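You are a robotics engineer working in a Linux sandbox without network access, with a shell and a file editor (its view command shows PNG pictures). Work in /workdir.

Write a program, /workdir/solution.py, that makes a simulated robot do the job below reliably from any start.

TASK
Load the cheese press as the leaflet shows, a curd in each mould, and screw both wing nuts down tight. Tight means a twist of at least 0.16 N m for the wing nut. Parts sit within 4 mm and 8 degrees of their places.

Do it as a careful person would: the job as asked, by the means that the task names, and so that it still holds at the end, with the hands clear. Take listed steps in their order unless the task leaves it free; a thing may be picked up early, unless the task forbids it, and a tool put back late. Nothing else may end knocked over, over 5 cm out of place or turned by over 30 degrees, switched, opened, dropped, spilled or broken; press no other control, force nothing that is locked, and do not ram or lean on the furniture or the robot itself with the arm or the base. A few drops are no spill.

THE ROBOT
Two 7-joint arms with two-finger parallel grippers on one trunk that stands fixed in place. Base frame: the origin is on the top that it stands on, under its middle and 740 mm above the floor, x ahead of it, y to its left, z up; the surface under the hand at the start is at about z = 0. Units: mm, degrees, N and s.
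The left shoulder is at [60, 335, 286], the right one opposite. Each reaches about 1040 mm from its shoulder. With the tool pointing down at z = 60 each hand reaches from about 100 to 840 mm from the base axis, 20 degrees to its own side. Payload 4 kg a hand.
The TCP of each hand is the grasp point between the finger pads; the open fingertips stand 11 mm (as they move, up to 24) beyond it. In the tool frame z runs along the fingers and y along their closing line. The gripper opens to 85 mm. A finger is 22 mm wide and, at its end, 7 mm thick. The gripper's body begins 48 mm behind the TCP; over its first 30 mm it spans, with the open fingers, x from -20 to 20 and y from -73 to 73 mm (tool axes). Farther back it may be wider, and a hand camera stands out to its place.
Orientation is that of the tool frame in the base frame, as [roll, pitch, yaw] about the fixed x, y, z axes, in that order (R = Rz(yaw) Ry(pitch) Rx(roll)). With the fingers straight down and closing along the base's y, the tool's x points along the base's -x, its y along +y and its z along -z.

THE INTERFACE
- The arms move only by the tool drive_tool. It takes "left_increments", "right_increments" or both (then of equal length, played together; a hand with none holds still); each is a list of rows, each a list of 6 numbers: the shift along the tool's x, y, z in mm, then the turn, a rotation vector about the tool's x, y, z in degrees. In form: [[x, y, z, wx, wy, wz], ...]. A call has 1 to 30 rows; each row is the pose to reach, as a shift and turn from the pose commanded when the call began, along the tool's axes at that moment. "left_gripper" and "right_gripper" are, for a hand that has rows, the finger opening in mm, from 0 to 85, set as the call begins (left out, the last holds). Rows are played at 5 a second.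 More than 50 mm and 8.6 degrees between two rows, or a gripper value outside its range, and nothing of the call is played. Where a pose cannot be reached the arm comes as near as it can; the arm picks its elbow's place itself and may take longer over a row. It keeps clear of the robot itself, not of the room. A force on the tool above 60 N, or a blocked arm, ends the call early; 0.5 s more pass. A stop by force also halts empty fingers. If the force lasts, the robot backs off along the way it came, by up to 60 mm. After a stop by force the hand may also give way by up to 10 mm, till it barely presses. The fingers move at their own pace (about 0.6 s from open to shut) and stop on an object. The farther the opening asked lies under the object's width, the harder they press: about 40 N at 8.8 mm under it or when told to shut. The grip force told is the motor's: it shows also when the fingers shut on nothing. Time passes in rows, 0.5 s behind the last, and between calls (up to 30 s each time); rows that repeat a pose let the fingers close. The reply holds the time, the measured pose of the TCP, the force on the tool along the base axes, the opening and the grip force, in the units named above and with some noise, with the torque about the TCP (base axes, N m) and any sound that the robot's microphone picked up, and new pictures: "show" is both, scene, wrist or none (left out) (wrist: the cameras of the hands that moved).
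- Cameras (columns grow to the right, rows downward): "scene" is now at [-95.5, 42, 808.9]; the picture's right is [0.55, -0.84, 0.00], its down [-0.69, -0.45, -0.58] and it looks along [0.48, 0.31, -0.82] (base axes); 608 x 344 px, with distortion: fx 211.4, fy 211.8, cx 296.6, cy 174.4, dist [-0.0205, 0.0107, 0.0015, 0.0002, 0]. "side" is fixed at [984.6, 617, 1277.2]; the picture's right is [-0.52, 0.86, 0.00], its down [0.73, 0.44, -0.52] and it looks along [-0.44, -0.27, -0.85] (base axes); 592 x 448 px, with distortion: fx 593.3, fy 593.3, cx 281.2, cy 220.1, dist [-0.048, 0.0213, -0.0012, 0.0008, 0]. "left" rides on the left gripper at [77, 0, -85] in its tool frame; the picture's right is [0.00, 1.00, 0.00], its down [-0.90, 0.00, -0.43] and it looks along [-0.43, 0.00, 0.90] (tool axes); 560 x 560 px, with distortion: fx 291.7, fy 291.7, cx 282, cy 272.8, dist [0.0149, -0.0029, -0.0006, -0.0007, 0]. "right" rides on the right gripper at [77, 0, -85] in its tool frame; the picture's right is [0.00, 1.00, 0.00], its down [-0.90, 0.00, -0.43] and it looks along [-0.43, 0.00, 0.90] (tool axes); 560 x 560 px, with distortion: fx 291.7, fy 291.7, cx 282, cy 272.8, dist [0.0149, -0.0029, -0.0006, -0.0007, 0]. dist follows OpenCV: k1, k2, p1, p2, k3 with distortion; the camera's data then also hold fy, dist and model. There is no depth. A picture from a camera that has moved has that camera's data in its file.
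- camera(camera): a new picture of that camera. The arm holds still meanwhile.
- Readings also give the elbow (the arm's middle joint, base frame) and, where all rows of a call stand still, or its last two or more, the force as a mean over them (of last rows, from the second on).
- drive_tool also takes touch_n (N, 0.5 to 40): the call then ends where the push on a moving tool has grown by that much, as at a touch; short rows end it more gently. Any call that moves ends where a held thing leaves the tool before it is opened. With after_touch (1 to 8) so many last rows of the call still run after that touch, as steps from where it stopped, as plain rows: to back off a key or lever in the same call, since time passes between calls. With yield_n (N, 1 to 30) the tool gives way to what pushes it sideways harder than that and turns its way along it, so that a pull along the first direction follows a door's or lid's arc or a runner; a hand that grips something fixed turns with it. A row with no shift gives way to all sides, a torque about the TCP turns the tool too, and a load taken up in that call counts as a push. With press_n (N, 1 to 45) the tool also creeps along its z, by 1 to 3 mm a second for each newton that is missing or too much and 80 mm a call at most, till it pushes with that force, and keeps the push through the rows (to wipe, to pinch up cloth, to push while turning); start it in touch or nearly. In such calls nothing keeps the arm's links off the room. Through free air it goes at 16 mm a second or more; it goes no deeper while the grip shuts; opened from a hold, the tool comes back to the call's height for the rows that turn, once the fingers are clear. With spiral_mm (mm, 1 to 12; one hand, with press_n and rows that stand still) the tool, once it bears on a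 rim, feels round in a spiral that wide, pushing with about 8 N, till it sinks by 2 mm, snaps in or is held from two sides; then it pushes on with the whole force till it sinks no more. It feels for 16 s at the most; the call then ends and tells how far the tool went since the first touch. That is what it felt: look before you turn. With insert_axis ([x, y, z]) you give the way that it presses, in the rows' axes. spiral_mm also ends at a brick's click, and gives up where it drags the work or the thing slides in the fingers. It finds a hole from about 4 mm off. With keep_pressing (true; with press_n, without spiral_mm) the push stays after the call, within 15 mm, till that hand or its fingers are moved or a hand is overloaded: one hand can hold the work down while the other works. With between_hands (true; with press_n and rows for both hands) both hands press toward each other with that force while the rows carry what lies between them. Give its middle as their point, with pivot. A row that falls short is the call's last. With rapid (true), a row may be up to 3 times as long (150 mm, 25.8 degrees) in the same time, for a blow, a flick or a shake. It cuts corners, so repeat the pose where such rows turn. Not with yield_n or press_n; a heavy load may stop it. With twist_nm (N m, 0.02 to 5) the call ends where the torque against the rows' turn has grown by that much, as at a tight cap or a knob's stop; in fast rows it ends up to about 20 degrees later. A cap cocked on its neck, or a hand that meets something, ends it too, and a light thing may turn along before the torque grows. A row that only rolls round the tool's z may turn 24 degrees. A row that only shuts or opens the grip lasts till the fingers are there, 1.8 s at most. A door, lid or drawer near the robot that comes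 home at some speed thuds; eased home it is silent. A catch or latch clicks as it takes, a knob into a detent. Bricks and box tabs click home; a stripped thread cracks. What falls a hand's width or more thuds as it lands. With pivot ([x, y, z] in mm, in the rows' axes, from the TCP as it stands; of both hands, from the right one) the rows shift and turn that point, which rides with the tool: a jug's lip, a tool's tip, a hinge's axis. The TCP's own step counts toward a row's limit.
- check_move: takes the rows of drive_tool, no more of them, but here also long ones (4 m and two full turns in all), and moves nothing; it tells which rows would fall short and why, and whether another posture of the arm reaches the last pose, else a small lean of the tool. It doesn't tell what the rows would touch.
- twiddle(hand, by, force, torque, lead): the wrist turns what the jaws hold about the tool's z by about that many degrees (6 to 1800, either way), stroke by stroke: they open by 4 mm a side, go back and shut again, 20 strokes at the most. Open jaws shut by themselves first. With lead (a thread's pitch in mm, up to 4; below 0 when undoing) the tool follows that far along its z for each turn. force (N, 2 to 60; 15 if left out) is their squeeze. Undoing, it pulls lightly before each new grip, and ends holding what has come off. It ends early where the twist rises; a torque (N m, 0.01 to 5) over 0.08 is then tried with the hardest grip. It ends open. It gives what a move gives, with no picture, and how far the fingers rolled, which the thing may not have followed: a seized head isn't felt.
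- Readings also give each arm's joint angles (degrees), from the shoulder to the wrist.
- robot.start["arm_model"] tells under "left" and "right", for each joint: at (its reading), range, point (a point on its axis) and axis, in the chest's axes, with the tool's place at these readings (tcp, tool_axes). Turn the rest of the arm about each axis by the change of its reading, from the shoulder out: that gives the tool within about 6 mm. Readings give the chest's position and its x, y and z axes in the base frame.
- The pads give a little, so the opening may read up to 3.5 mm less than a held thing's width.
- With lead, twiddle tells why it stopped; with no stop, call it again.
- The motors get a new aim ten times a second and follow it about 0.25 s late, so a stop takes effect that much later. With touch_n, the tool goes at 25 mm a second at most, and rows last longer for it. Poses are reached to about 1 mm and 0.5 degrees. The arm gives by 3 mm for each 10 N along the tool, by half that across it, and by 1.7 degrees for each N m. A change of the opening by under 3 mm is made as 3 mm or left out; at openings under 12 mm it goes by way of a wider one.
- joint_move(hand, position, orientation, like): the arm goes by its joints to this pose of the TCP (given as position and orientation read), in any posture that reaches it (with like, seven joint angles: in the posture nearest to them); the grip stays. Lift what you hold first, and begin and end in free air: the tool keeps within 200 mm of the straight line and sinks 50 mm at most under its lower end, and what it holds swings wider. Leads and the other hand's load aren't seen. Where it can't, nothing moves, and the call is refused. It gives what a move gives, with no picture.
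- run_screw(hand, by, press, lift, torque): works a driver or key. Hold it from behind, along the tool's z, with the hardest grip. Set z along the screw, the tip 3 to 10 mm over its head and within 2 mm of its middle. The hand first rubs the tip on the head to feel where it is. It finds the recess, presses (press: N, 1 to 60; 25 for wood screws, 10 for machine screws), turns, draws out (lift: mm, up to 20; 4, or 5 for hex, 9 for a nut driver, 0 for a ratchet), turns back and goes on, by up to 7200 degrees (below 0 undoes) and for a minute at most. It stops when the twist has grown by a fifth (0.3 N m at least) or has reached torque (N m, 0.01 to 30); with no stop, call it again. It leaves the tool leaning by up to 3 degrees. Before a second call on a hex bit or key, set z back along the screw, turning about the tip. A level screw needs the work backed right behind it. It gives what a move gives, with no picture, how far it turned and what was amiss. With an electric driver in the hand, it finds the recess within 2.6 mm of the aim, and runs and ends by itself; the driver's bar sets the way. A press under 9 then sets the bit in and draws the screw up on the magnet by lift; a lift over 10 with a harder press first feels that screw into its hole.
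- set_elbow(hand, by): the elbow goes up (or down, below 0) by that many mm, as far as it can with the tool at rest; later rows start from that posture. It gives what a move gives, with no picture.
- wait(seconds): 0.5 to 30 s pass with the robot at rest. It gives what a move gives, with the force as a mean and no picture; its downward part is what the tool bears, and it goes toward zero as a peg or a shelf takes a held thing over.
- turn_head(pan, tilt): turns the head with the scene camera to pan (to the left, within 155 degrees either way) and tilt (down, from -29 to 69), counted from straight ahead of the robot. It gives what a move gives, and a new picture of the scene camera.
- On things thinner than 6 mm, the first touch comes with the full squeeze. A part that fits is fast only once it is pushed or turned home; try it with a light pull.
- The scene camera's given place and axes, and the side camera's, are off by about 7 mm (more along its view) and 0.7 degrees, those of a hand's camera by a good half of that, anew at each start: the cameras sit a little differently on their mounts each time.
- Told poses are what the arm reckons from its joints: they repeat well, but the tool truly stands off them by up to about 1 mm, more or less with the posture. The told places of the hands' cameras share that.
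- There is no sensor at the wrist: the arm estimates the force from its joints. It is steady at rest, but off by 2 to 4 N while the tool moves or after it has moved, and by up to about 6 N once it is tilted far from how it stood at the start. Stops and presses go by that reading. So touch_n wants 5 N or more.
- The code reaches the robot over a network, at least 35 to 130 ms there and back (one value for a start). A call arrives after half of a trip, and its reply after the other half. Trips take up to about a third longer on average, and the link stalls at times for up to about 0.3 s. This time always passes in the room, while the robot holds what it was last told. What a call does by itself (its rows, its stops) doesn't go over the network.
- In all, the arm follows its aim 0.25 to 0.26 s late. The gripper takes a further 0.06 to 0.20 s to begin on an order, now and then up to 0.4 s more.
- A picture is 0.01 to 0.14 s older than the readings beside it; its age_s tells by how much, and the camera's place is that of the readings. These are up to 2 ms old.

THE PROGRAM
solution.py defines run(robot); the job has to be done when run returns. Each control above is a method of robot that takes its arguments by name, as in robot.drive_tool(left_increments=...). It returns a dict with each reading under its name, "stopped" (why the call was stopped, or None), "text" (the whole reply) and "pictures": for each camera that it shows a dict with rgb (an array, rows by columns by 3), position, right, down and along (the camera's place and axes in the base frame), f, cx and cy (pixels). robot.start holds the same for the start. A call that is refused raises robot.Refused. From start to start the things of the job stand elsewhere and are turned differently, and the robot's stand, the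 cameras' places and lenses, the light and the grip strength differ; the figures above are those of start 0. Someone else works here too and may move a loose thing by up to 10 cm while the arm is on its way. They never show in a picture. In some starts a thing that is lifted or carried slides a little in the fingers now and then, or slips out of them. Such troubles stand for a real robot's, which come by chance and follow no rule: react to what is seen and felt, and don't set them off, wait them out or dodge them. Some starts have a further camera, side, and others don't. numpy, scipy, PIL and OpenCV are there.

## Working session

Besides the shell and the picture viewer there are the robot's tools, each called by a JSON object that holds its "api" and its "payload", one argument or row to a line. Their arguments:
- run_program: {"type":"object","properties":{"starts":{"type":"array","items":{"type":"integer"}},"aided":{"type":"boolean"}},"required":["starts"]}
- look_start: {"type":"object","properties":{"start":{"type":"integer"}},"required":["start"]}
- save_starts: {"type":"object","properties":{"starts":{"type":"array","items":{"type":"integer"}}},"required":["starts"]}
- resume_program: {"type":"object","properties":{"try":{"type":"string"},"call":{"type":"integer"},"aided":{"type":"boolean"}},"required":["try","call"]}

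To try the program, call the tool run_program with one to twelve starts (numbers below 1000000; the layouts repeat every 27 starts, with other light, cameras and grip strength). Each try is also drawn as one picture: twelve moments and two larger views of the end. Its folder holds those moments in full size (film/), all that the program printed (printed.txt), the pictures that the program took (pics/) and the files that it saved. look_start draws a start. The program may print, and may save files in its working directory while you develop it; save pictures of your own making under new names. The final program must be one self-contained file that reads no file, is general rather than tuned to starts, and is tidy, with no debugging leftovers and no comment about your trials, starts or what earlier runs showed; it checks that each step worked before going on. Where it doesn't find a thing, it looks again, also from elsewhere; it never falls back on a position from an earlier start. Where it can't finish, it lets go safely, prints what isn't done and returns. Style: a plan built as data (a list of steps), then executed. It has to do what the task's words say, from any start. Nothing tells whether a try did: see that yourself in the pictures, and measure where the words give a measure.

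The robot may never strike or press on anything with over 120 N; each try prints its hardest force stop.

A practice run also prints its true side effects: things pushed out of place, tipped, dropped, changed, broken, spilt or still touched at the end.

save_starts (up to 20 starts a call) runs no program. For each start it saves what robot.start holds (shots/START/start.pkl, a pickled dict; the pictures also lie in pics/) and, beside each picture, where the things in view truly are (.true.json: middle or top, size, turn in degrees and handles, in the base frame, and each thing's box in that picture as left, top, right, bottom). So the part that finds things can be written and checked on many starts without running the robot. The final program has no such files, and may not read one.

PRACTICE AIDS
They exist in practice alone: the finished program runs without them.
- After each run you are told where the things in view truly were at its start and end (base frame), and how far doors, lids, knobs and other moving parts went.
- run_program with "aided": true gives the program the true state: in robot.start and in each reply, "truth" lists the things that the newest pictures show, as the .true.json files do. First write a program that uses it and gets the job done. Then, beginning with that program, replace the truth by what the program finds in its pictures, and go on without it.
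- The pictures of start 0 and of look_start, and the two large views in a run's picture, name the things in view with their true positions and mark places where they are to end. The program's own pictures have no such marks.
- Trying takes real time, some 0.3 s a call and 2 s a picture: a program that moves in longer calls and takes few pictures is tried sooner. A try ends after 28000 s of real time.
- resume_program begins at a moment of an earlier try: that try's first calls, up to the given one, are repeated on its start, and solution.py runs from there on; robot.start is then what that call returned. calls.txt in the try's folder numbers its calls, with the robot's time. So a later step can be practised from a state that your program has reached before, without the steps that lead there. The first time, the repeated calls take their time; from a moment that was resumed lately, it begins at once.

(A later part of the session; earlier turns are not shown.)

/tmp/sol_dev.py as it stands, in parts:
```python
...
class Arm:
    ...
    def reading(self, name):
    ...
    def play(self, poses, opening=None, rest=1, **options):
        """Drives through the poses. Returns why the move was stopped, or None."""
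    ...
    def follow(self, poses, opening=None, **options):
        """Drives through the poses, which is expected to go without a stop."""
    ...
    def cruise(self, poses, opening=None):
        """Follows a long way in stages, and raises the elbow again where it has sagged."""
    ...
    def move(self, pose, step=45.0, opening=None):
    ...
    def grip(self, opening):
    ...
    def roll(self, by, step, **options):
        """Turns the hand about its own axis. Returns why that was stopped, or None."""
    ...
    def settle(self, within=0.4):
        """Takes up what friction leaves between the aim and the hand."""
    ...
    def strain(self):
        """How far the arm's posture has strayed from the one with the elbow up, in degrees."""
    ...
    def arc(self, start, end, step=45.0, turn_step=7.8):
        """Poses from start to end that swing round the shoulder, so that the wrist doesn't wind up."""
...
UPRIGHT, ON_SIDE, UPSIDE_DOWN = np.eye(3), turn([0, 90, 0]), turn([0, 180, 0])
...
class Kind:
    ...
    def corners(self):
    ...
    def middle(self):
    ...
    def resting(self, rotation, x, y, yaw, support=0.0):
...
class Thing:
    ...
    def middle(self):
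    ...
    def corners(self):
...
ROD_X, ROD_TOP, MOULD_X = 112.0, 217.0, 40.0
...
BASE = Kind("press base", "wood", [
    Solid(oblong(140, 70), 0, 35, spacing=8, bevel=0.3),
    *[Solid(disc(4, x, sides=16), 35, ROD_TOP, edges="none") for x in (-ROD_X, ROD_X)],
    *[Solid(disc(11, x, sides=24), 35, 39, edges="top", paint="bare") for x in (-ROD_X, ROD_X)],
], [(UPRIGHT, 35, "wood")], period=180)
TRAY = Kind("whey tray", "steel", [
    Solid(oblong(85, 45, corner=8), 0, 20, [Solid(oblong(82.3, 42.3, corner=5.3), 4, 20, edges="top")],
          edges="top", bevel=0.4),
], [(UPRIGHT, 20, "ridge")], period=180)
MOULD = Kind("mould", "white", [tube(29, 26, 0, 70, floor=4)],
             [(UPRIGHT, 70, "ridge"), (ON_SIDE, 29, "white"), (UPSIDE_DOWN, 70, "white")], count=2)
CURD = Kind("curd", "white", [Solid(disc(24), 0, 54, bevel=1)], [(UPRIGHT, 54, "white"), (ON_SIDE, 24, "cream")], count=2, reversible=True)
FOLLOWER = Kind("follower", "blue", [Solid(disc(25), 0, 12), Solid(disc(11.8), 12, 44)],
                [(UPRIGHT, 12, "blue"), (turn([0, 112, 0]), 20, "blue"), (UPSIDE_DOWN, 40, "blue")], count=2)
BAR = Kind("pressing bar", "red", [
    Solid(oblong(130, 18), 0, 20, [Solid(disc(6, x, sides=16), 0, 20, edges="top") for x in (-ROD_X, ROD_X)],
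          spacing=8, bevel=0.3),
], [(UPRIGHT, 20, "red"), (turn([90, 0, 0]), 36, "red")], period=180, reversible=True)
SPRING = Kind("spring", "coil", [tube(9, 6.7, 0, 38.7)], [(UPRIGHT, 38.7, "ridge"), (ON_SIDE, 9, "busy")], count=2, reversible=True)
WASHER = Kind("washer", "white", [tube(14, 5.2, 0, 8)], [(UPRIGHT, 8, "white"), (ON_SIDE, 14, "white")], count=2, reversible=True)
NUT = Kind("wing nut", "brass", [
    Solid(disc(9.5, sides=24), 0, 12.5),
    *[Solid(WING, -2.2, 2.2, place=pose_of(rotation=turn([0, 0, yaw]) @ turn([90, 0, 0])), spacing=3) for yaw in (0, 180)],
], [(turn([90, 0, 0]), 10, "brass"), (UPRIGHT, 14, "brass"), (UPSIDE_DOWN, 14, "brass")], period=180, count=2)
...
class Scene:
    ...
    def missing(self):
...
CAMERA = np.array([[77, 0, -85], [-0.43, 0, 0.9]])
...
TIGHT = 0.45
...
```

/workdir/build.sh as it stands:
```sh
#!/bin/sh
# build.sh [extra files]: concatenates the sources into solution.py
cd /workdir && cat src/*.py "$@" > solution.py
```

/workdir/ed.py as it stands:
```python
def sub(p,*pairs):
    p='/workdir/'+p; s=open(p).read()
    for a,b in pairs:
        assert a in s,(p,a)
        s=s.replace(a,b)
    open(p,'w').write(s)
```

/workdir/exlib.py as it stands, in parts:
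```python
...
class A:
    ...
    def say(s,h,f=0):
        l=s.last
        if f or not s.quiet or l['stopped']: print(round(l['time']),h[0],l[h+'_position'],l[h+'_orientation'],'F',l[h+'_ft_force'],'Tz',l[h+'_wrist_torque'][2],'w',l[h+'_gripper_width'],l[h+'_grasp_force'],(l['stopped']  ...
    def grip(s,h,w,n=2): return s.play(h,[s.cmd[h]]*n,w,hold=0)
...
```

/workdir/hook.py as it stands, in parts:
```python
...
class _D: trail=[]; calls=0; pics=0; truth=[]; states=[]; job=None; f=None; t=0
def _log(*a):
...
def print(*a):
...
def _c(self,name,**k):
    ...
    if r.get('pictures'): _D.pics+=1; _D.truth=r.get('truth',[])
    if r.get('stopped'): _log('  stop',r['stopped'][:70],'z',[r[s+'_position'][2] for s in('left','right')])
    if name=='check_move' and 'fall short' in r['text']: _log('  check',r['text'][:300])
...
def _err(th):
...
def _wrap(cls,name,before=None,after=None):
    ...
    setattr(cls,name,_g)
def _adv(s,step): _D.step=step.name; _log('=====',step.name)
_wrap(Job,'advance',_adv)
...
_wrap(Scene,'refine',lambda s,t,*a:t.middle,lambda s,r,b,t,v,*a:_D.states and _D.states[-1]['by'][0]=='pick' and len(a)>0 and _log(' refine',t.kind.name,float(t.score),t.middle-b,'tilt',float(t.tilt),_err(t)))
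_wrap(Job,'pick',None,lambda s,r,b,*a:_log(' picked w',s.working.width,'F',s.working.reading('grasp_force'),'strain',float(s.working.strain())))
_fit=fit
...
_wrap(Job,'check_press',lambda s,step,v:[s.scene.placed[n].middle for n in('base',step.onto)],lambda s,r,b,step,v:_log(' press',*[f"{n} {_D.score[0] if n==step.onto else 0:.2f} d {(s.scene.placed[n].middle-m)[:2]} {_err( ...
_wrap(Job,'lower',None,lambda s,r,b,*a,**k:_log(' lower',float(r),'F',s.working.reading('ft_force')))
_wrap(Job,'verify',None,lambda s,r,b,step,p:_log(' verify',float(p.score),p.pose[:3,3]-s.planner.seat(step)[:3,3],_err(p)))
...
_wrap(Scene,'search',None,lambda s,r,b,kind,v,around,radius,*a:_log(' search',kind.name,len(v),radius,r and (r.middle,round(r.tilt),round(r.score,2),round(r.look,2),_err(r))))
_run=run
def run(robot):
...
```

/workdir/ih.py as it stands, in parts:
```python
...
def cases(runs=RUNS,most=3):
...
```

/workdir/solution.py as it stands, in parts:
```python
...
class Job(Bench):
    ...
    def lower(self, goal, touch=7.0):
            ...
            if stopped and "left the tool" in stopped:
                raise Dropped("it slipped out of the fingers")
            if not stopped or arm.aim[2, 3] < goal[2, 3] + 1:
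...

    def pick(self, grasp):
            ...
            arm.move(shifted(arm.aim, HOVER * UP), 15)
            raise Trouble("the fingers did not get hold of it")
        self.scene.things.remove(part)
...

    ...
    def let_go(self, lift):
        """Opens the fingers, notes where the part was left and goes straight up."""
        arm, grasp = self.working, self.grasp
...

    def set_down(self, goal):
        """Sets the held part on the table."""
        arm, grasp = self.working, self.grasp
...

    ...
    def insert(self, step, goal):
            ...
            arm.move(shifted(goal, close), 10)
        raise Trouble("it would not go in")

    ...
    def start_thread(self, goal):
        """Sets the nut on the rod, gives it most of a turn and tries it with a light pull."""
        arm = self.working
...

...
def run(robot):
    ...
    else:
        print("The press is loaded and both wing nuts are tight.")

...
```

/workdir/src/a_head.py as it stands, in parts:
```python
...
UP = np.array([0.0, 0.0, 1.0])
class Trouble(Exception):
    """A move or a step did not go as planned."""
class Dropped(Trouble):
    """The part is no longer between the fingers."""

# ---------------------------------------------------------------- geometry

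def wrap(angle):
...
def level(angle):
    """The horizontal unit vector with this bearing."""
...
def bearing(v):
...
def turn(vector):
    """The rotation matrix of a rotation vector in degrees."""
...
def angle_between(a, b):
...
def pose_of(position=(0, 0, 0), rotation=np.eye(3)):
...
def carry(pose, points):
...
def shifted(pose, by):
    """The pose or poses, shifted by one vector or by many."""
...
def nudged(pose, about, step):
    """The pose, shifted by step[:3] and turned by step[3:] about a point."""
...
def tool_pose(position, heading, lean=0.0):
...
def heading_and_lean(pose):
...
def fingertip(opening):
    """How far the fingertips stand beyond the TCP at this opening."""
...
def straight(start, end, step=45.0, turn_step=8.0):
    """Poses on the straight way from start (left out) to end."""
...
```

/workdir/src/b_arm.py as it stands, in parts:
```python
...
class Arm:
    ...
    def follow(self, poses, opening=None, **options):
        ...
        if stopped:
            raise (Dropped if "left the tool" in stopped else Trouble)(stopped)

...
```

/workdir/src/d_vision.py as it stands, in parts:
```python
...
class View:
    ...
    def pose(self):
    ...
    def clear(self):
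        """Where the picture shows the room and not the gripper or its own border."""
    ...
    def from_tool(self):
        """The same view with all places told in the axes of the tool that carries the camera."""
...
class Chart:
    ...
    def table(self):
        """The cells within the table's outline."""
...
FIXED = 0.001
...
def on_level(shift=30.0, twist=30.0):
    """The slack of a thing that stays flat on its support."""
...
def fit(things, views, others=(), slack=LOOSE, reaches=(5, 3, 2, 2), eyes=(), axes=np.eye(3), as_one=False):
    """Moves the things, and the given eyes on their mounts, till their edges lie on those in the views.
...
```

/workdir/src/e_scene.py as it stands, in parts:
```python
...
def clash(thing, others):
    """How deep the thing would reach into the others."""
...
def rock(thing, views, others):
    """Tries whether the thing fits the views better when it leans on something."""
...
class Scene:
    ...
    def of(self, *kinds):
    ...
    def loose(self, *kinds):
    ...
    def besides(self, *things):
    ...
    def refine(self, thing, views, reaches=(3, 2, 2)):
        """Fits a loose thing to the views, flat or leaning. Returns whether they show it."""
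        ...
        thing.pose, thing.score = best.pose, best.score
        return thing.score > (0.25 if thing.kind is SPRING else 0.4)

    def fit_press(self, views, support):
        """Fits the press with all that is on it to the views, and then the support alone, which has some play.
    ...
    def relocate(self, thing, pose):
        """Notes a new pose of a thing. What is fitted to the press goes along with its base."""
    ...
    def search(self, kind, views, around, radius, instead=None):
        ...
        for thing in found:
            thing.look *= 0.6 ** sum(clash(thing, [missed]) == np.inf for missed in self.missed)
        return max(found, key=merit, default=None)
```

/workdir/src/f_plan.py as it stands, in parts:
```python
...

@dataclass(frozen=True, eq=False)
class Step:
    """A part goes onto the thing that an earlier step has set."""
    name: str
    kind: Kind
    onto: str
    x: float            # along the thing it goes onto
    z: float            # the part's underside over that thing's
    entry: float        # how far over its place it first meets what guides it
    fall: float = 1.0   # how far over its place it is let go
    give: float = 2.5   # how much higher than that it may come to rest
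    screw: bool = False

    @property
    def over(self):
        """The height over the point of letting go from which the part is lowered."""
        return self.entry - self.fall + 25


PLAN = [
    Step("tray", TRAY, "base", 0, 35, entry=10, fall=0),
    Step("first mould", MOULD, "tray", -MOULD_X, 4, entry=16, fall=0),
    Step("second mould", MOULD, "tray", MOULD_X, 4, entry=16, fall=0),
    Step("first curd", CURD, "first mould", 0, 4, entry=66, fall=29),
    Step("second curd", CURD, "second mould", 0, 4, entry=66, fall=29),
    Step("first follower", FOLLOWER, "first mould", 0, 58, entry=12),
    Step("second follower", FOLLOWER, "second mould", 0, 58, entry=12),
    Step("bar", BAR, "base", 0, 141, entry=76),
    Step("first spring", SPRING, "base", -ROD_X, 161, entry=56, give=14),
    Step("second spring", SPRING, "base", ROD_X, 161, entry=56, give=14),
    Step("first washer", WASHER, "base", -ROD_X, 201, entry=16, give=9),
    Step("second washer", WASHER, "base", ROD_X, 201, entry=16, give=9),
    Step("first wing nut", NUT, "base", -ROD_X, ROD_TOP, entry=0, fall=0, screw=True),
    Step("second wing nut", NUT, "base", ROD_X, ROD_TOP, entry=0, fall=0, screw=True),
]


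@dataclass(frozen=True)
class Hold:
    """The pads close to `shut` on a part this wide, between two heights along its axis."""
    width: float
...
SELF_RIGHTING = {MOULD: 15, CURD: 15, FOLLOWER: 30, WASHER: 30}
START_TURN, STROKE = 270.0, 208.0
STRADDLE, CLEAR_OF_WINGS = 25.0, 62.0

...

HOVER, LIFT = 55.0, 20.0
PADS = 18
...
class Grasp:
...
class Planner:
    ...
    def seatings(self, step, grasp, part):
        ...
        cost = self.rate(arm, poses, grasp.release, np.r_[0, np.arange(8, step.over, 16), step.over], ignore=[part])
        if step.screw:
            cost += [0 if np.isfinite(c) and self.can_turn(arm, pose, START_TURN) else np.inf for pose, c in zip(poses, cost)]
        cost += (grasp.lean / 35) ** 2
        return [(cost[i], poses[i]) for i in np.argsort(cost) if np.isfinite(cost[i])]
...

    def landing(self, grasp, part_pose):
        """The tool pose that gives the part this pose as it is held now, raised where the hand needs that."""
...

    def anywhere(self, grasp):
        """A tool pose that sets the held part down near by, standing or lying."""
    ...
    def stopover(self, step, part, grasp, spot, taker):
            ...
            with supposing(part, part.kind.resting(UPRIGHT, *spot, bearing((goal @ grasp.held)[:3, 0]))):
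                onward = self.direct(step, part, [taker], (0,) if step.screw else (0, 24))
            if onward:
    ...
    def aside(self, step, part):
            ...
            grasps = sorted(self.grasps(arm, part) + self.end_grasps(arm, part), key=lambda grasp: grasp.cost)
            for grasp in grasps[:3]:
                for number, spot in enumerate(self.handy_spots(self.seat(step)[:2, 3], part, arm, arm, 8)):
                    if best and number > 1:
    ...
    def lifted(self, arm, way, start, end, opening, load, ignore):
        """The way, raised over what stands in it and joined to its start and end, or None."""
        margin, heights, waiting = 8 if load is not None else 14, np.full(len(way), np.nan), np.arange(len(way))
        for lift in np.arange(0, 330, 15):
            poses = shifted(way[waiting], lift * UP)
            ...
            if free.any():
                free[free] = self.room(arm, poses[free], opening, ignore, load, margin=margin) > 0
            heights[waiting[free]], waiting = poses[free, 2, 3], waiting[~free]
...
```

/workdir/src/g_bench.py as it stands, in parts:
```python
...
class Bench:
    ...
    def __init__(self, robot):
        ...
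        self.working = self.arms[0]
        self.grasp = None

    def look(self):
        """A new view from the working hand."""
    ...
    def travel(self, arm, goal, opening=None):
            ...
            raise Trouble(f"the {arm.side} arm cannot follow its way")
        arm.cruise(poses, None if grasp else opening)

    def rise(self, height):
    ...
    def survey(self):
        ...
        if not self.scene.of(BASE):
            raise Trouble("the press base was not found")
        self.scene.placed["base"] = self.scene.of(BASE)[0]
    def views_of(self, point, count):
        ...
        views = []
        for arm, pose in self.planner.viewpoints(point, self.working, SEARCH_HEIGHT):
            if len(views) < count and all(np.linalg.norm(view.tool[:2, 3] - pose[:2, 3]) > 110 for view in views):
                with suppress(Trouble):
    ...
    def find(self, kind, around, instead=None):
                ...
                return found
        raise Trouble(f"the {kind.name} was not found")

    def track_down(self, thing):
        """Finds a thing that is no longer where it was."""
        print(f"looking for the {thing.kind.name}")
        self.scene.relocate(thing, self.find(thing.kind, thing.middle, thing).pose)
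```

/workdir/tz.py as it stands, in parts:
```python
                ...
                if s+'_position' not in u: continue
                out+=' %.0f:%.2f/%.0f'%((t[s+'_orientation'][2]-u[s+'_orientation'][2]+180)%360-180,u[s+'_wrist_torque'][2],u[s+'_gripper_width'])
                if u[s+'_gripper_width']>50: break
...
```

```bash
cd /workdir && cat > src/h_job.py <<'E'
# ---------------------------------------------------------------- handling the parts

FIRST_LOOK = 120.0
# How a part may have moved in the fingers: mm ahead, mm down, and by how much that has to fit the picture better.
SLIPS = [(0, 0, 0), *[(0, down, 0.1) for down in (3, 6, 9, 12)], *[(ahead, 0, 0.2) for ahead in (-8, -4, 4, 8)]]
# Where a part is offered to its place, one try after the other: mm ahead and mm sideways.
OFFERS = [(0, 0), (0, 0), (1.8, 0), (-1.8, 0), (0, 1.8), (0, -1.8)]
RUBS = (2.2, 2.2, 3.8)


def seen_in_hand(load, view):
    """The pose of a held part in the tool's axes, as the hand's camera shows it."""
    close = view.from_tool()
    axes = np.array([np.cross(close.up, [0, 1, 0]), [0, 1, 0], -close.up]).T
    sag, pivot = 1 if load.kind is TRAY else FIXED, (load.kind.radius / 100) ** 2
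    tries = []
    for ahead, down, handicap in SLIPS:
        seen = replace(load, pose=shifted(load.pose, axes @ [ahead, 0, down]))
        slack = (3 if ahead else FIXED, 0.3, 3 if down else FIXED, sag, pivot, FIXED)
        if not handicap:
            slack = (0.18 if load.kind.radius < 50 else FIXED, *slack[1:])
        fit([seen], [close], (), slack, (8, 5, 3, 2), axes=axes)
        if not handicap or np.linalg.norm(seen.middle - load.middle) > 1.5:
            tries.append(replace(seen, score=seen.score - handicap))
    return max(tries, key=merit).pose


class Hands(Bench):
    """Picks parts up, sets them down and fits them."""

    def holding(self):
        arm, width = self.working, self.grasp.hold.width
        return arm.reading("grasp_force") > 1 and max(0.65 * width - 0.5, 1.2) < arm.width < width + 4

    def lower(self, goal, touch=7.0, slowly=0.0):
        """Goes down to the goal, feeling its way, the first stretch slowly. Returns how far over it the hand was stopped."""
        arm, height = self.working, np.inf
        while height - arm.aim[2, 3] > 1.5:
            height = arm.aim[2, 3]
            between = shifted(goal, max(0, height - slowly - goal[2, 3]) * UP)
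            stopped = arm.play(straight(arm.aim, between, 1.25) + straight(between, goal, 5), touch_n=touch)
            if stopped and self.grasp and not self.holding():
                raise Dropped("it slipped out of the fingers")
            if not stopped or arm.aim[2, 3] < goal[2, 3] + 1:
                break
        return arm.aim[2, 3] - goal[2, 3]

    def approach(self, grasp):
        """Hovers over the part and looks at it twice on the way. Returns the grasp for the part as it is seen."""
        arm, part, views = grasp.arm, grasp.part, []
        high = self.planner.headroom(arm, grasp.pose, grasp.opening, FIRST_LOOK)
        self.travel(arm, shifted(grasp.pose, max(high, HOVER) * UP), grasp.opening)
        for next_height in (HOVER, grasp.depth):
            views.append(self.look())
            before = part.pose
            if self.scene.refine(part, views[-1:], (8, 5, 3, 2)):
                self.scene.refine(part, views)
                grasp = grasp.following(before)
            else:
                part.pose = before
                self.miss(part)
            arm.move(shifted(grasp.pose, next_height * UP), 20)
        return grasp

    def pick(self, grasp):
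        """Grips the part and lifts it."""
        arm, grasp = grasp.arm, self.approach(grasp)
        arm.settle()
        if self.lower(grasp.pose) < 2.5:
            arm.settle()
            arm.grip(grasp.hold.shut)
            if grasp.part.kind is CURD and arm.reading("grasp_force") < 2.6:
                arm.grip(grasp.hold.shut + 4)
                arm.grip(grasp.hold.shut - 1.3)
            self.grasp = grasp
            if self.holding():
                self.scene.things.remove(grasp.part)
                return arm.move(shifted(arm.aim, LIFT * UP), 10)
            self.grasp = None
            arm.grip(grasp.opening)
        self.planner.shun(arm, grasp.pose)
        arm.move(shifted(grasp.pose, HOVER * UP), 15)
        self.astray = grasp.part
        raise Trouble("the fingers did not get hold of it")

    def let_go(self, lift):
        """Opens the fingers, notes where the part was left and goes straight up."""
        arm, grasp = self.working, self.grasp
        grasp.part.pose = arm.pose @ grasp.held
        self.scene.things.append(grasp.part)
        self.grasp = None
        arm.grip(grasp.release)
        arm.play(straight(arm.aim, shifted(arm.aim, lift * UP), 12))

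    def set_down(self, goal):
        """Sets the held part on the table."""
        part = self.grasp.part
        self.travel(self.working, shifted(goal, LIFT * UP))
        self.lower(goal)
        self.let_go(HOVER)
        if part.tilt < 50:
            part.pose = part.kind.resting(UPRIGHT, *part.middle[:2], bearing(part.pose[:3, 0]))

    def take_aim(self, step, goal):
        """Hovers where the held part is seen to be in line with its place. Returns the pose at which it is in."""
        arm, grasp = self.working, self.grasp
        for _ in range(3):
            if not self.holding():
                raise Dropped("it slipped out of the fingers")
            view = self.look()
            if step.kind is not SPRING:     # a coil looks the same at any depth in the fingers
                grasp.held = seen_in_hand(grasp.load, view)
                view.load = [Thing(step.kind, view.tool @ grasp.held)]
            if not self.scene.fit_press([view], self.scene.placed[step.onto]):
                self.miss(self.scene.placed["base"])
            goal, before = self.planner.aimed(step, grasp, goal), goal
            if np.linalg.norm(goal[:3, 3] - before[:3, 3]) < 2.2 and angle_between(goal[:3, :3], before[:3, :3]) < 1.5:
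                break
            arm.move(shifted(goal, step.over * UP), 10)
        return goal

    def insert(self, step, goal):
        """Brings the held part over its place, works it in and lets go."""
        arm = self.working
        self.travel(arm, shifted(goal, step.over * UP))
        for ahead, sideways in OFFERS:
            goal = self.take_aim(step, goal)
            heading = heading_and_lean(goal)[0]
            if self.offer(step, shifted(goal, ahead * level(heading) + sideways * level(heading + 90))):
                return self.let_go(goal[2, 3] + step.over + 15 - arm.aim[2, 3])
            arm.move(shifted(goal, step.over * UP), 10)
        raise Trouble("it would not go in")

    def offer(self, step, goal):
        """One try at getting the part in. Returns whether it is in, or may have fallen in."""
        try:
            if self.lower(shifted(goal, (step.entry - step.fall + 5) * UP)) < 1:
                self.working.settle()
            return self.start_thread(goal) if step.kind is NUT else self.feel_in(step, goal)
        except Dropped:
            return not self.holding()

    def feel_in(self, step, goal):
        """Lowers the part. Where it bears on a rim, it is rubbed round in a small circle till it drops in."""
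        arm, short = self.working, self.lower(goal, slowly=10)
        for number, radius in enumerate(RUBS):
            if short < step.give and (number or not step.snug):
                break
            centre = shifted(goal, max(0, short - 1.5) * UP)
            arm.follow([*shifted(centre, radius * level(np.arange(0, 400, 30))), centre])
            short = self.lower(goal, 5, slowly=5)
        return short < step.give

    def start_thread(self, goal):
        """Sets the nut on the rod, gives it most of a turn and tries it with a light pull."""
        arm = self.working
        self.lower(shifted(goal, -4 * UP), 5, slowly=9)
        axis = (arm.aim @ self.grasp.held)[:3, 3]
        turns = np.arange(7.5, START_TURN + 1, 7.5)
        arm.follow([nudged(arm.aim, axis, np.r_[np.zeros(5), -angle]) for angle in turns], press_n=5)
        pulls = []
        for lift in (1.5, 3.0):
            arm.follow([shifted(arm.aim, lift * UP)], rest=3)
            pulls.append(-arm.reading("ft_force")[2])
        if pulls[1] - pulls[0] > 3.5:
            arm.follow([shifted(arm.aim, -3 * UP)])
            return True
        arm.follow([nudged(arm.aim, axis, np.r_[np.zeros(5), angle]) for angle in turns])
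        return False

    def run_down(self, nut, bottom):
        """Screws the nut down stroke by stroke, with the fingers astride its hub. Returns whether it came tight."""
        place = np.r_[nut.pose[:2, 3], ROD_TOP + 1 + fingertip(STRADDLE)]
        arm, start = self.planner.turning_start(place, self.working)
        wings = (start - bearing(nut.pose[:3, 0]) + 10) % 180 - 10

        def hand():
            return wrap(start - 140 - heading_and_lean(arm.aim)[0]) + 140

        if arm is not self.working or np.linalg.norm(arm.aim[:2, 3] - place[:2]) > 10:
            self.travel(arm, tool_pose(place + 40 * UP, start - wings), CLEAR_OF_WINGS)
        arm.move(tool_pose(place, start - hand()), 10, CLEAR_OF_WINGS)
        tight = False
        for _ in range(18):
            arm.aim = tool_pose(place, start - hand())
            arm.roll(wings - hand(), 22)
            arm.grip(STRADDLE)
            stopped = arm.roll(STROKE - wings, 20 if nut.pose[2, 3] > bottom + 2.7 else 8, twist_nm=0.35)
            twist = self.twist_on() if stopped else 0
            turned = hand() - WING_PLAY - wings
            nut.pose = nudged(nut.pose, nut.middle, np.r_[0, 0, -PITCH * turned / 360, 0, 0, -turned])
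            wings = max(0, (wings + turned + 10) % 180 - 10)
            if twist > TIGHT:
                arm.roll(-10, 5, rest=3)
                tight = twist - arm.reading("wrist_torque")[2] > 2 * LEAST_TWIST
            arm.grip(CLEAR_OF_WINGS)
            if tight:
                break
        arm.move(shifted(arm.aim, 45 * UP), 15)
        return tight

    def twist_on(self):
        """Turns on in small steps till the twist at rest says that the nut is tight. Returns that twist."""
        arm = self.working
        for _ in range(16):
            if arm.reading("wrist_torque")[2] > TIGHT:
                break
            arm.roll(1.5, 1.5, rest=3)
        return arm.reading("wrist_torque")[2]

    def empty_hand(self):
        """Sets down what the working hand still holds after a trouble."""
        for _ in range(3):
            if self.grasp and self.holding():
                with suppress(Trouble):
                    self.set_down(self.planner.anywhere(self.grasp))
        if self.grasp and self.holding():
            with suppress(Dropped):
                self.lower(shifted(self.working.aim, -hand_over_table(self.working.aim, self.grasp.release) * UP))
                self.let_go(HOVER)
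        if self.grasp:
            self.working.grip(self.grasp.release)
            self.grasp = None


# ---------------------------------------------------------------- carrying out the plan

ATTEMPTS = 12


class Job(Hands):
    """Carries out the steps of a plan and checks each of them."""

    def __init__(self, robot, plan):
        super().__init__(robot)
        self.plan, self.done = plan, set()

    @property
    def pending(self):
        return [step for step in self.plan if step not in self.done]

    def carry_out(self):
        self.survey()
        actions, attempts = {"fit": self.fit_part, "tighten": self.tighten}, dict.fromkeys(self.plan, 0)
        while self.pending:
            step = self.pending[0]
            attempts[step] += 1
            if attempts[step] > ATTEMPTS:
                raise Trouble(f"no way was found to {step}")
            try:
                if self.astray:
                    self.track_down(self.astray)
                if actions[step.action](step):
                    self.done.add(step)
                    self.vouched = None
            except Lost:
                raise
            except Trouble as trouble:
                print(f"{step}: {trouble}")
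                self.empty_hand()

    def fit_part(self, step):
        """Takes a part to its place, or else to a spot from which it can be taken there. Returns whether it is in place."""
        if len(self.scene.of(step.kind)) < step.kind.count:
            self.scene.things.append(self.find(step.kind, self.working.aim[:3, 3] * [1, 1, 0]))
        option = self.planner.choose(step, self.scene.loose(step.kind))
        if not option:
            self.planner.shunned.clear()
            for part in self.scene.loose(step.kind):
                self.track_down(part)
            raise Trouble("no hand can take it as it lies")
        self.pick(option.grasp)
        if not option.final:
            self.set_down(option.goal)
            return False
        self.insert(step, option.goal)
        if not self.in_place(step, option.grasp.part):
            raise Trouble("it does not sit at its place")
        self.scene.placed[step.name] = option.grasp.part
        return True

    def tighten(self, step):
        """Screws a nut down. Returns whether it is down and tight; a nut that has come off is fitted anew."""
        nut = self.scene.placed[step.name]
        if self.run_down(nut, step.z):
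            return nut.pose[2, 3] < step.z + 2 or self.in_place(step, nut)
        if not self.in_place(step, nut):
            del self.scene.placed[step.name]
            self.done = {other for other in self.done if other.name != step.name}
        raise Trouble("it does not come tight")

    def seated(self, step, part, views):
        """The part, fitted to the views as if it sat at its place."""
        self.scene.fit_press(views, self.scene.placed["base"])
        seen = Thing(part.kind, pose_of(self.planner.seat(step)[:3, 3], turn(bearing(part.pose[:3, 0]) * UP)))
        fit([seen], views, self.scene.besides(part), on_level(3, 10))
        return seen

    def near_place(self, step, part):
        seat = Thing(part.kind, self.planner.seat(step))
        return (np.linalg.norm(part.middle[:2] - seat.middle[:2]) < 4
                and abs(part.corners[:, 2].max() - seat.corners[:, 2].max()) < 3)

    def in_place(self, step, part):
        """Looks where the part has ended up, from more sides where one leaves a doubt. Returns whether it is in place."""
        views = [self.look()]
        seen = self.seated(step, part, views)
        if seen.score < step.sure or not self.near_place(step, seen):
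            views += self.views_of(seen.middle, 2)
            seen = self.seated(step, part, views)
            askew = rock(seen, views, self.scene.besides(part))
            seen = askew if askew.score > seen.score + 0.1 else seen
        part.pose = seen.pose
        if seen.score < 0.7 * step.sure:
            self.track_down(part)
        if not self.near_place(step, part):
            return False
        part.pose = pose_of([*part.middle[:2], self.planner.seat(step)[2, 3]], turn(bearing(part.pose[:3, 0]) * UP))
        return True


def run(robot):
    job = Job(robot, PLAN)
    try:
        job.carry_out()
        print("The press is loaded and both wing nuts are tight.")
    except Trouble as trouble:
        print(f"Stopped: {trouble}. Not done: {', '.join(map(str, job.pending))}.")
    with suppress(Trouble):
        job.empty_hand()
        job.park()
E
python - <<'E'
from ed import sub
s=open('/workdir/src/f_plan.py').read()
a=s.index('@dataclass(frozen=True, eq=False)\nclass Step'); b=s.index('@dataclass(frozen=True)\nclass Hold')
s=s[:a]+'''@dataclass(frozen=True, eq=False)
class Step:
    """What is done with a part, and where that leaves it on the thing that an earlier step has set."""
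    action: str
    name: str
    kind: Kind
    onto: str
    x: float            # along the thing it goes onto
    z: float            # the part's underside over that thing's
    entry: float = 0.0  # how far over its place it first meets what guides it
    fall: float = 1.0   # how far over its place it is let go; below 0 it is pressed in lightly
    give: float = 2.5   # how much higher than that the hand may come to rest
    sure: float = 0.6   # the share of its edges that shows at a glance that it is in place

    def __str__(self):
        return f"{self.action} the {self.name}"

    @property
    def snug(self):
        """Whether the part can perch on a low rim without that being felt."""
        return self.fall < 0

    @property
    def over(self):
        """The height over the point of letting go from which the part is lowered."""
        return self.entry - self.fall + 25


PLAN = [
    Step("fit", "tray", TRAY, "base", 0, 35, entry=9, fall=-1.5, give=6.5, sure=0.65),
    Step("fit", "first mould", MOULD, "tray", -MOULD_X, 4, entry=5, fall=-1.5, give=3.7),
    Step("fit", "second mould", MOULD, "tray", MOULD_X, 4, entry=5, fall=-1.5, give=3.7),
    Step("fit", "first curd", CURD, "first mould", 0, 4, entry=66, fall=29, sure=0.25),
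    Step("fit", "second curd", CURD, "second mould", 0, 4, entry=66, fall=29, sure=0.25),
    Step("fit", "first follower", FOLLOWER, "first mould", 0, 58, entry=12),
    Step("fit", "second follower", FOLLOWER, "second mould", 0, 58, entry=12),
    Step("fit", "bar", BAR, "base", 0, 141, entry=76, give=4),
    Step("fit", "first spring", SPRING, "base", -ROD_X, 161, entry=56, give=16),
    Step("fit", "second spring", SPRING, "base", ROD_X, 161, entry=56, give=16),
    Step("fit", "first washer", WASHER, "base", -ROD_X, 201, entry=16, give=7, sure=0.7),
    Step("fit", "second washer", WASHER, "base", ROD_X, 201, entry=16, give=7, sure=0.7),
    Step("fit", "first wing nut", NUT, "base", -ROD_X, ROD_TOP - 1, entry=1, sure=0.45),
    Step("tighten", "first wing nut", NUT, "base", -ROD_X, 209, sure=0.45),
    Step("fit", "second wing nut", NUT, "base", ROD_X, ROD_TOP - 1, entry=1, sure=0.45),
    Step("tighten", "second wing nut", NUT, "base", ROD_X, 209, sure=0.45),
]


'''+s[b:]
a=s.index('    def landing('); b=s.index('    def anywhere(')
s=s[:a]+s[b:]
open('/workdir/src/f_plan.py','w').write(s)
sub('src/f_plan.py',
("START_TURN, STROKE = 270.0, 208.0\n","PITCH, START_TURN, STROKE, WING_PLAY = 1.5, 270.0, 208.0, 28.0\nLEAST_TWIST, TIGHT = 0.16, 0.45\n"),
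("HOVER, LIFT = 55.0, 20.0","HOVER, LIFT, SAG = 55.0, 25.0, 10.0"),
("        if step.screw:\n","        if step.kind is NUT:\n"),
("(0,) if step.screw else (0, 24)","(0,) if step.kind is NUT else (0, 24)"),
("cost += (grasp.lean / 35) ** 2","cost += ((grasp.lean - 8) / 35) ** 2"),
("""            for grasp in grasps[:3]:
                for number, spot in enumerate(self.handy_spots(self.seat(step)[:2, 3], part, arm, arm, 8)):""",
"""            for grasp in [grasp for grasp in grasps if part.tilt < 135 or abs(grasp.lean) < 140][:3]:
                for number, spot in enumerate(self.handy_spots(self.seat(step)[:2, 3], part, arm, arm, 8)):"""),
("""        margin, heights, waiting = 8 if load is not None else 14, np.full(len(way), np.nan), np.arange(len(way))
""","""        margin, sag = (14, 0) if load is None else (8, SAG)
        heights, waiting = np.full(len(way), np.nan), np.arange(len(way))
"""),
("self.room(arm, poses[free], opening, ignore, load, margin=margin) > 0","self.room(arm, shifted(poses[free], -sag * UP), opening, ignore, load, margin=margin) > 0"),
)
sub('src/a_head.py',('''# ---------------------------------------------------------------- geometry''','''class Lost(Trouble):
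    """A thing is nowhere to be seen on the table."""


# ---------------------------------------------------------------- geometry'''))
sub('src/e_scene.py',
("0.6 ** sum(clash(thing, [missed]) == np.inf for missed in self.missed)","0.6 ** sum(gone.kind is kind and np.linalg.norm(gone.middle - thing.middle) < 8 for gone in self.missed)"),
("(0.25 if thing.kind is SPRING else 0.4)","(0.3 if thing.kind is SPRING else 0.42)"))
sub('src/g_bench.py',
("""        self.grasp = None

""","""        self.grasp = None       # how the working hand holds its part
        self.astray = None      # a thing that was not where it should be
        self.vouched = None     # a thing that a search has found where it had been missed

"""),
("""        arm.cruise(poses, None if grasp else opening)
""","""        cramped = opening > arm.opening and self.planner.room(arm, [arm.aim, *poses], opening).min() < 0
        arm.cruise(poses, None if grasp or cramped else opening)
        if cramped and not grasp:
            arm.grip(opening)
"""),
("""            raise Trouble("the press base was not found")""","""            raise Lost("the press base was not found")"""),
("""        raise Trouble(f"the {kind.name} was not found")
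""","""        raise Lost(f"the {kind.name} was not found")

    def miss(self, thing):
        \"\"\"Breaks off because a view doesn't show the thing, unless several views have just shown it there.\"\"\"
        if thing is not self.vouched:
            self.astray = thing
            raise Trouble(f"the {thing.kind.name} is not where it was")
"""),
("""        print(f"looking for the {thing.kind.name}")
        self.scene.relocate(thing, self.find(thing.kind, thing.middle, thing).pose)
""","""        self.scene.missed.append(replace(thing))
        found = self.find(thing.kind, thing.middle, thing)
        self.astray, self.vouched = None, thing if np.linalg.norm(found.middle - thing.middle) < 3 else None
        self.scene.relocate(thing, found.pose)

"""),
("self.planner.viewpoints(point, self.working, SEARCH_HEIGHT)","self.planner.viewpoints(point, self.working, max(SEARCH_HEIGHT, point[2] + 75))"),
)
E
python -c "import dev"; tail -5 src/g_bench.py | cat -A | tail -4
```

```text
        self.scene.relocate(thing, found.pose)$
$
$
$
```

```bash
cd /workdir && python - <<'E'
from ed import sub
sub('src/g_bench.py',("all(np.linalg.norm(view.tool[:2, 3] - pose[:2, 3]) > 110 for view in views)","all(view.pose[:3, 2] @ pose[:3, :3] @ CAMERA[1] < 0.87 for view in views)"),
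("found.pose)\n\n\n\n","found.pose)\n\n\n"))
sub('src/h_job.py',
("""            if self.offer(step, shifted(goal, ahead * level(heading) + sideways * level(heading + 90))):
                return self.let_go(goal[2, 3] + step.over + 15 - arm.aim[2, 3])
            arm.move(shifted(goal, step.over * UP), 10)
""","""            went_in = self.offer(step, shifted(goal, ahead * level(heading) + sideways * level(heading + 90)))
            held_fast = not went_in and arm.play(straight(arm.aim, shifted(goal, step.over * UP), 5), touch_n=15)
            if went_in or held_fast:
                return self.let_go(goal[2, 3] + step.over + 15 - arm.aim[2, 3])
"""),
("""        axis = (arm.aim @ self.grasp.held)[:3, 3]
        turns = np.arange(7.5, START_TURN + 1, 7.5)
        arm.follow([nudged(arm.aim, axis, np.r_[np.zeros(5), -angle]) for angle in turns], press_n=5)
        pulls = []
        for lift in (1.5, 3.0):
            arm.follow([shifted(arm.aim, lift * UP)], rest=3)
            pulls.append(-arm.reading("ft_force")[2])
        if pulls[1] - pulls[0] > 3.5:
            arm.follow([shifted(arm.aim, -3 * UP)])
            return True
        arm.follow([nudged(arm.aim, axis, np.r_[np.zeros(5), angle]) for angle in turns])
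        return False
""","""        start, axis = arm.aim, (arm.aim @ self.grasp.held)[:3, 3]
        turns = np.arange(7.5, START_TURN + 1, 7.5)
        arm.play([nudged(start, axis, np.r_[np.zeros(5), -angle]) for angle in turns], press_n=5)
        pulls = []
        for lift in (1.5, 3.0):
            arm.play([shifted(arm.aim, lift * UP)], rest=3)
            pulls.append(-arm.reading("ft_force")[2])
        caught = pulls[1] - pulls[0] > 3.5
        arm.play([shifted(arm.aim, -3 * UP)] if caught else arm.arc(arm.aim, shifted(start, 5 * UP)))
        return caught
"""),
("""        wings = (start - bearing(nut.pose[:3, 0]) + 10) % 180 - 10

        def hand():
            return wrap(start - 140 - heading_and_lean(arm.aim)[0]) + 140
""","""
        def hand():
            return wrap(start - 140 - heading_and_lean(arm.aim)[0]) + 140

        def wings():
            return (start - bearing(nut.pose[:3, 0]) + 10) % 180 - 10
"""),
("start - wings), CLEAR","start - wings()), CLEAR"),("arm.roll(wings - hand(), 22)","arm.roll(wings() - hand(), 22)"),("STROKE - wings,","STROKE - wings(),"),
("WING_PLAY - wings\n","WING_PLAY - wings()\n"),("            wings = max(0, (wings + turned + 10) % 180 - 10)\n",""),
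)
s=open('hook.py').read()
a=s.index("def _adv"); b=s.index("_run=run")
s=s[:a]+'''def _adv(s,step): _D.step=step.name; _log('=====',step)
_wrap(Job,'fit_part',_adv); _wrap(Job,'tighten',_adv,lambda s,r,b,step:_log(' tight',r,s.scene.placed[step.name].pose[:3,3]))
_wrap(Bench,'survey',None,lambda s,r,b:_log('survey',len(s.scene.things),[k.name for k in s.scene.missing()],[e.mount[:3,3] for e in s.eyes.values()]))
_wrap(Planner,'choose',None,lambda s,r,b,*a:r and _log('plan',r.grasp.arm.side,r.grasp.part.middle,'tilt',round(r.grasp.part.tilt),'hl',np.array(heading_and_lean(r.grasp.pose)),'final' if r.final else r.goal[:3,3],'hl',np.array(heading_and_lean(r.goal)),float(r.cost)))
_wrap(Scene,'refine',lambda s,t,*a:t.middle,lambda s,r,b,t,v,*a:_D.states and _D.states[-1]['by'][0]=='approach' and len(a)>0 and _log(' refine',t.kind.name,float(t.score),t.middle-b,'tilt',float(t.tilt),_err(t)))
_wrap(Hands,'pick',None,lambda s,r,b,*a:_log(' picked w',s.working.width,'F',s.working.reading('grasp_force'),'strain',float(s.working.strain())))
_fit=fit
def fit(things,*a,**k):
    _fit(things,*a,**k); _D.scores=[*getattr(_D,'scores',[])[-8:],[t.score for t in things]]
_sih=seen_in_hand
def seen_in_hand(load,view):
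    p=_sih(load,view); sc=[x[0] for x in _D.scores]
    _log(' hold',float(sc[0]),float(max(sc[1:5])),float(max(sc[5:])),'d',carry(p,load.kind.middle)-load.middle,'rot',Rotation.from_matrix(p[:3,:3]@load.pose[:3,:3].T).as_rotvec(degrees=True),_err(Thing(load.kind,view.tool@p))); return p
_wrap(Scene,'fit_press',lambda s,v,u:u.middle,lambda s,r,b,v,u:_log(' press',r,*[f'{max(x):.2f}/{sum(x):.2f}' for x in _D.scores[-2-(r and u.kind is not BASE):]],u.kind.name,'d',(u.middle-b)[:2],_err(u)))
_wrap(Hands,'lower',None,lambda s,r,b,*a,**k:(abs(r)>.01 or k) and _log(' lower',k,float(r),'F',s.working.reading('ft_force')))
_wrap(Hands,'offer',None,lambda s,r,b,*a,**k:r or _log(' OFFER failed'))
_wrap(Job,'seated',None,lambda s,r,b,step,p,v:_log(' seated',len(v),float(r.score),r.pose[:3,3]-s.planner.seat(step)[:3,3],_err(r)))
_rock=rock
def rock(t,*a):
    r=_rock(t,*a)
    if sys._getframe(1).f_code.co_name=='in_place': _log(' askew',float(r.score),r.middle-t.middle,float(r.tilt))
    return r
_wrap(Hands,'start_thread',None,lambda s,r,b,*a:_log(' thread',r,s.working.pose[:3,3],s.working.reading('ft_force')))
_wrap(Arm,'roll',None,lambda s,r,b,by,*a,**k:(by>0 or by==-10) and _log(' roll',float(by),'Tz',s.reading('wrist_torque')[2],'w',s.width,'q7',s.reading('joint angles')[6],s.reading('ft_force')))
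_wrap(Arm,'play',None,lambda s,r,b,p,*a,**k:k.get('rest')==3 and sys._getframe(2).f_code.co_name=='start_thread' and _log('  rest',s.pose[:3,3],s.reading('ft_force')))
_wrap(Scene,'search',None,lambda s,r,b,kind,v,around,radius,*a:_log(' search',kind.name,len(v),radius,r and (r.middle,round(r.tilt),round(r.score,2),round(r.look,2),_err(r))))
'''+s[b:]
open('hook.py','w').write(s)
open('inject.py','w').write('''
_offer=Hands.offer; _seen=set(); _rng=np.random.default_rng()
def _o(self,step,goal):
    if step not in _seen and step.kind is not CURD:
        _seen.add(step); d={SPRING:3.8,BAR:3.0,MOULD:2.6}.get(step.kind,2.2)*level(_rng.uniform(0,360)); goal=shifted(goal,d); _log(' INJECT',goal[:3,:3].T@d)
    return _offer(self,step,goal)
Hands.offer=_o
''')
open('force.py','w').write('''
_np=Job.near_place; _seen2=set()
def _n(self,step,part):
    if step not in _seen2 and not step.name.startswith('second'):
        _seen2.add(step)
        if len(sys._getframe(1).f_locals['views'])==1: return False
    return _np(self,step,part)
Job.near_place=_n
''')
import pickle,glob
for f in glob.glob('runs/02[12]*/trail.pkl'):
    for t in pickle.load(open(f,'rb')):
        if t.get('stopped') and 'left the tool' in t['stopped']:
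            s='left' if 'left hand' in t['stopped'] else 'right'; print(f[5:17],t['stopped'][:60],t[s+'_gripper_width'],t[s+'_grasp_force'],t[s+'_position'][2])
E
cat > ih2.py <<'E'
from ih import *
out=collections.defaultdict(list); rng=np.random.default_rng(0)
for run,r,x,load,d in cases(most=2):
    if load.kind is SPRING: continue
    v=r.view(x['pic']); true=load.middle+d
    e=carry(seen_in_hand(load,v),load.kind.middle)-true
    off=rng.choice([-6,-4,4,6]); l2=replace(load,pose=shifted(load.pose,off*np.cross(v.tool[2,:3],[0,1,0])))
    e2=carry(seen_in_hand(l2,v),load.kind.middle)-true
    out[load.kind.name].append([*e,abs(e2[0])<1.6 and abs(e2[2])<2.5])
    if abs(e[0])>1.4 or abs(e[1])>1.4 or abs(e[2])>2: print(run[-2:],x['pic'],x['by'][1],load.kind.name,'true',d.round(1),x['tt'],'err',e.round(1))
for k,v in out.items(): v=np.array(v); print(k,len(v),v.mean(0),v.std(0)[:3])
E
python ih2.py 2>&1 | tail -30
```

```text
022_start39/ stopped in row 4 (right hand): the held thing left the tool; 27.5 17.8 238.4
022_start39/ stopped in row 3 (right hand): the held thing left the tool; 34.7 0.2 238.5
022_start39/ stopped in row 3 (left hand): the held thing left the tool;  24.8 0.1 239.1
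022_start40/ stopped in row 3 (left hand): the held thing left the tool;  25.2 0.0 239.6
022_start40/ stopped in row 3 (left hand): the held thing left the tool;  25.2 0.0 239.7
39 23 insert whey tray true [ 0.6 -0.6  6.5] 2 err [-0.6  1.   2.7]
40 59 insert whey tray true [-0.6  0.3  0.2] 0 err [0.1 0.2 2.2]
t4 90 insert follower true [ 1.  -0.2 -0.3] 0 err [-1.   0.3  2.3]
t4 91 insert follower true [ 1.  -0.2 -0.3] 0 err [-1.   0.6  2.3]
t7 21 insert whey tray true [ 0.8 -1.1 12.6] 8 err [ -0.8   1.1 -12.6]
t7 22 insert whey tray true [ 0.5 -0.9 11.5] 6 err [-0.5  1.  -3. ]
t7 83 insert follower true [-0.1  0.2 -0.3] 0 err [-0.3  0.1  2.3]
t7 112 insert washer true [ 0.1 -0.8 -0.3] 0 err [-0.2  1.5  0.3]
whey tray 22 [ 0.03  0.48 -0.19  0.14] [0.54 0.36 2.98]
mould 22 [-0.21  0.35 -0.22  0.82] [0.56 0.38 0.38]
curd 21 [-0.12  0.11  0.07  0.29] [0.47 0.52 1.01]
follower 20 [-0.25  0.39  0.43  1.  ] [0.49 0.42 0.88]
pressing bar 10 [-0.4   0.42 -0.18  0.  ] [0.53 0.24 0.26]
washer 19 [ 0.02  0.31 -0.01  0.89] [0.47 0.41 0.43]
wing nut 15 [ 0.39  0.34 -0.17  0.8 ] [0.48 0.36 0.34]
```

```bash
cd /workdir && python - <<'E'
from ed import sub
s=open('src/h_job.py').read()
a=s.index("    close = view.from_tool()"); b=s.index("class Hands")
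s=s[:a]+'''    close = view.from_tool()
    axes = np.array([np.cross(close.up, [0, 1, 0]), [0, 1, 0], -close.up]).T
    overhang = np.sign(load.middle[1]) * (abs(load.middle[1]) > 20)     # a part held by its edge sags as it slides
    play, pivot = 0.18 if load.kind.radius < 50 else FIXED, (load.kind.radius / 100) ** 2
    tries = []
    for ahead, down, handicap in SLIPS:
        step = np.r_[axes @ [ahead, 0, down], axes @ [overhang * down / 2, 0, 0]]
        seen = replace(load, pose=nudged(load.pose, load.middle, step))
        slack = (FIXED, 0.3, 3) if down else (3 if ahead else play, 0.3, FIXED)
        fit([seen], [close], (), (*slack, 1 if overhang else FIXED, pivot, FIXED), (8, 5, 3, 2), axes=axes)
        if not handicap or np.linalg.norm(seen.middle - load.middle) > 1.5:
            tries.append(replace(seen, score=seen.score - handicap))
    return max(tries, key=merit).pose


'''+s[b:]
open('src/h_job.py','w').write(s)
E
python ih2.py 2>&1 | grep tray; ./build.sh hook.py inject.py force.py; python -c "import solution"
```

```text
t7 21 insert whey tray true [ 0.8 -1.1 12.6] 8 err [-0.8  0.7  3.3]
whey tray 22 [0.07 0.41 0.29 0.14] [0.53 0.28 0.84]
```

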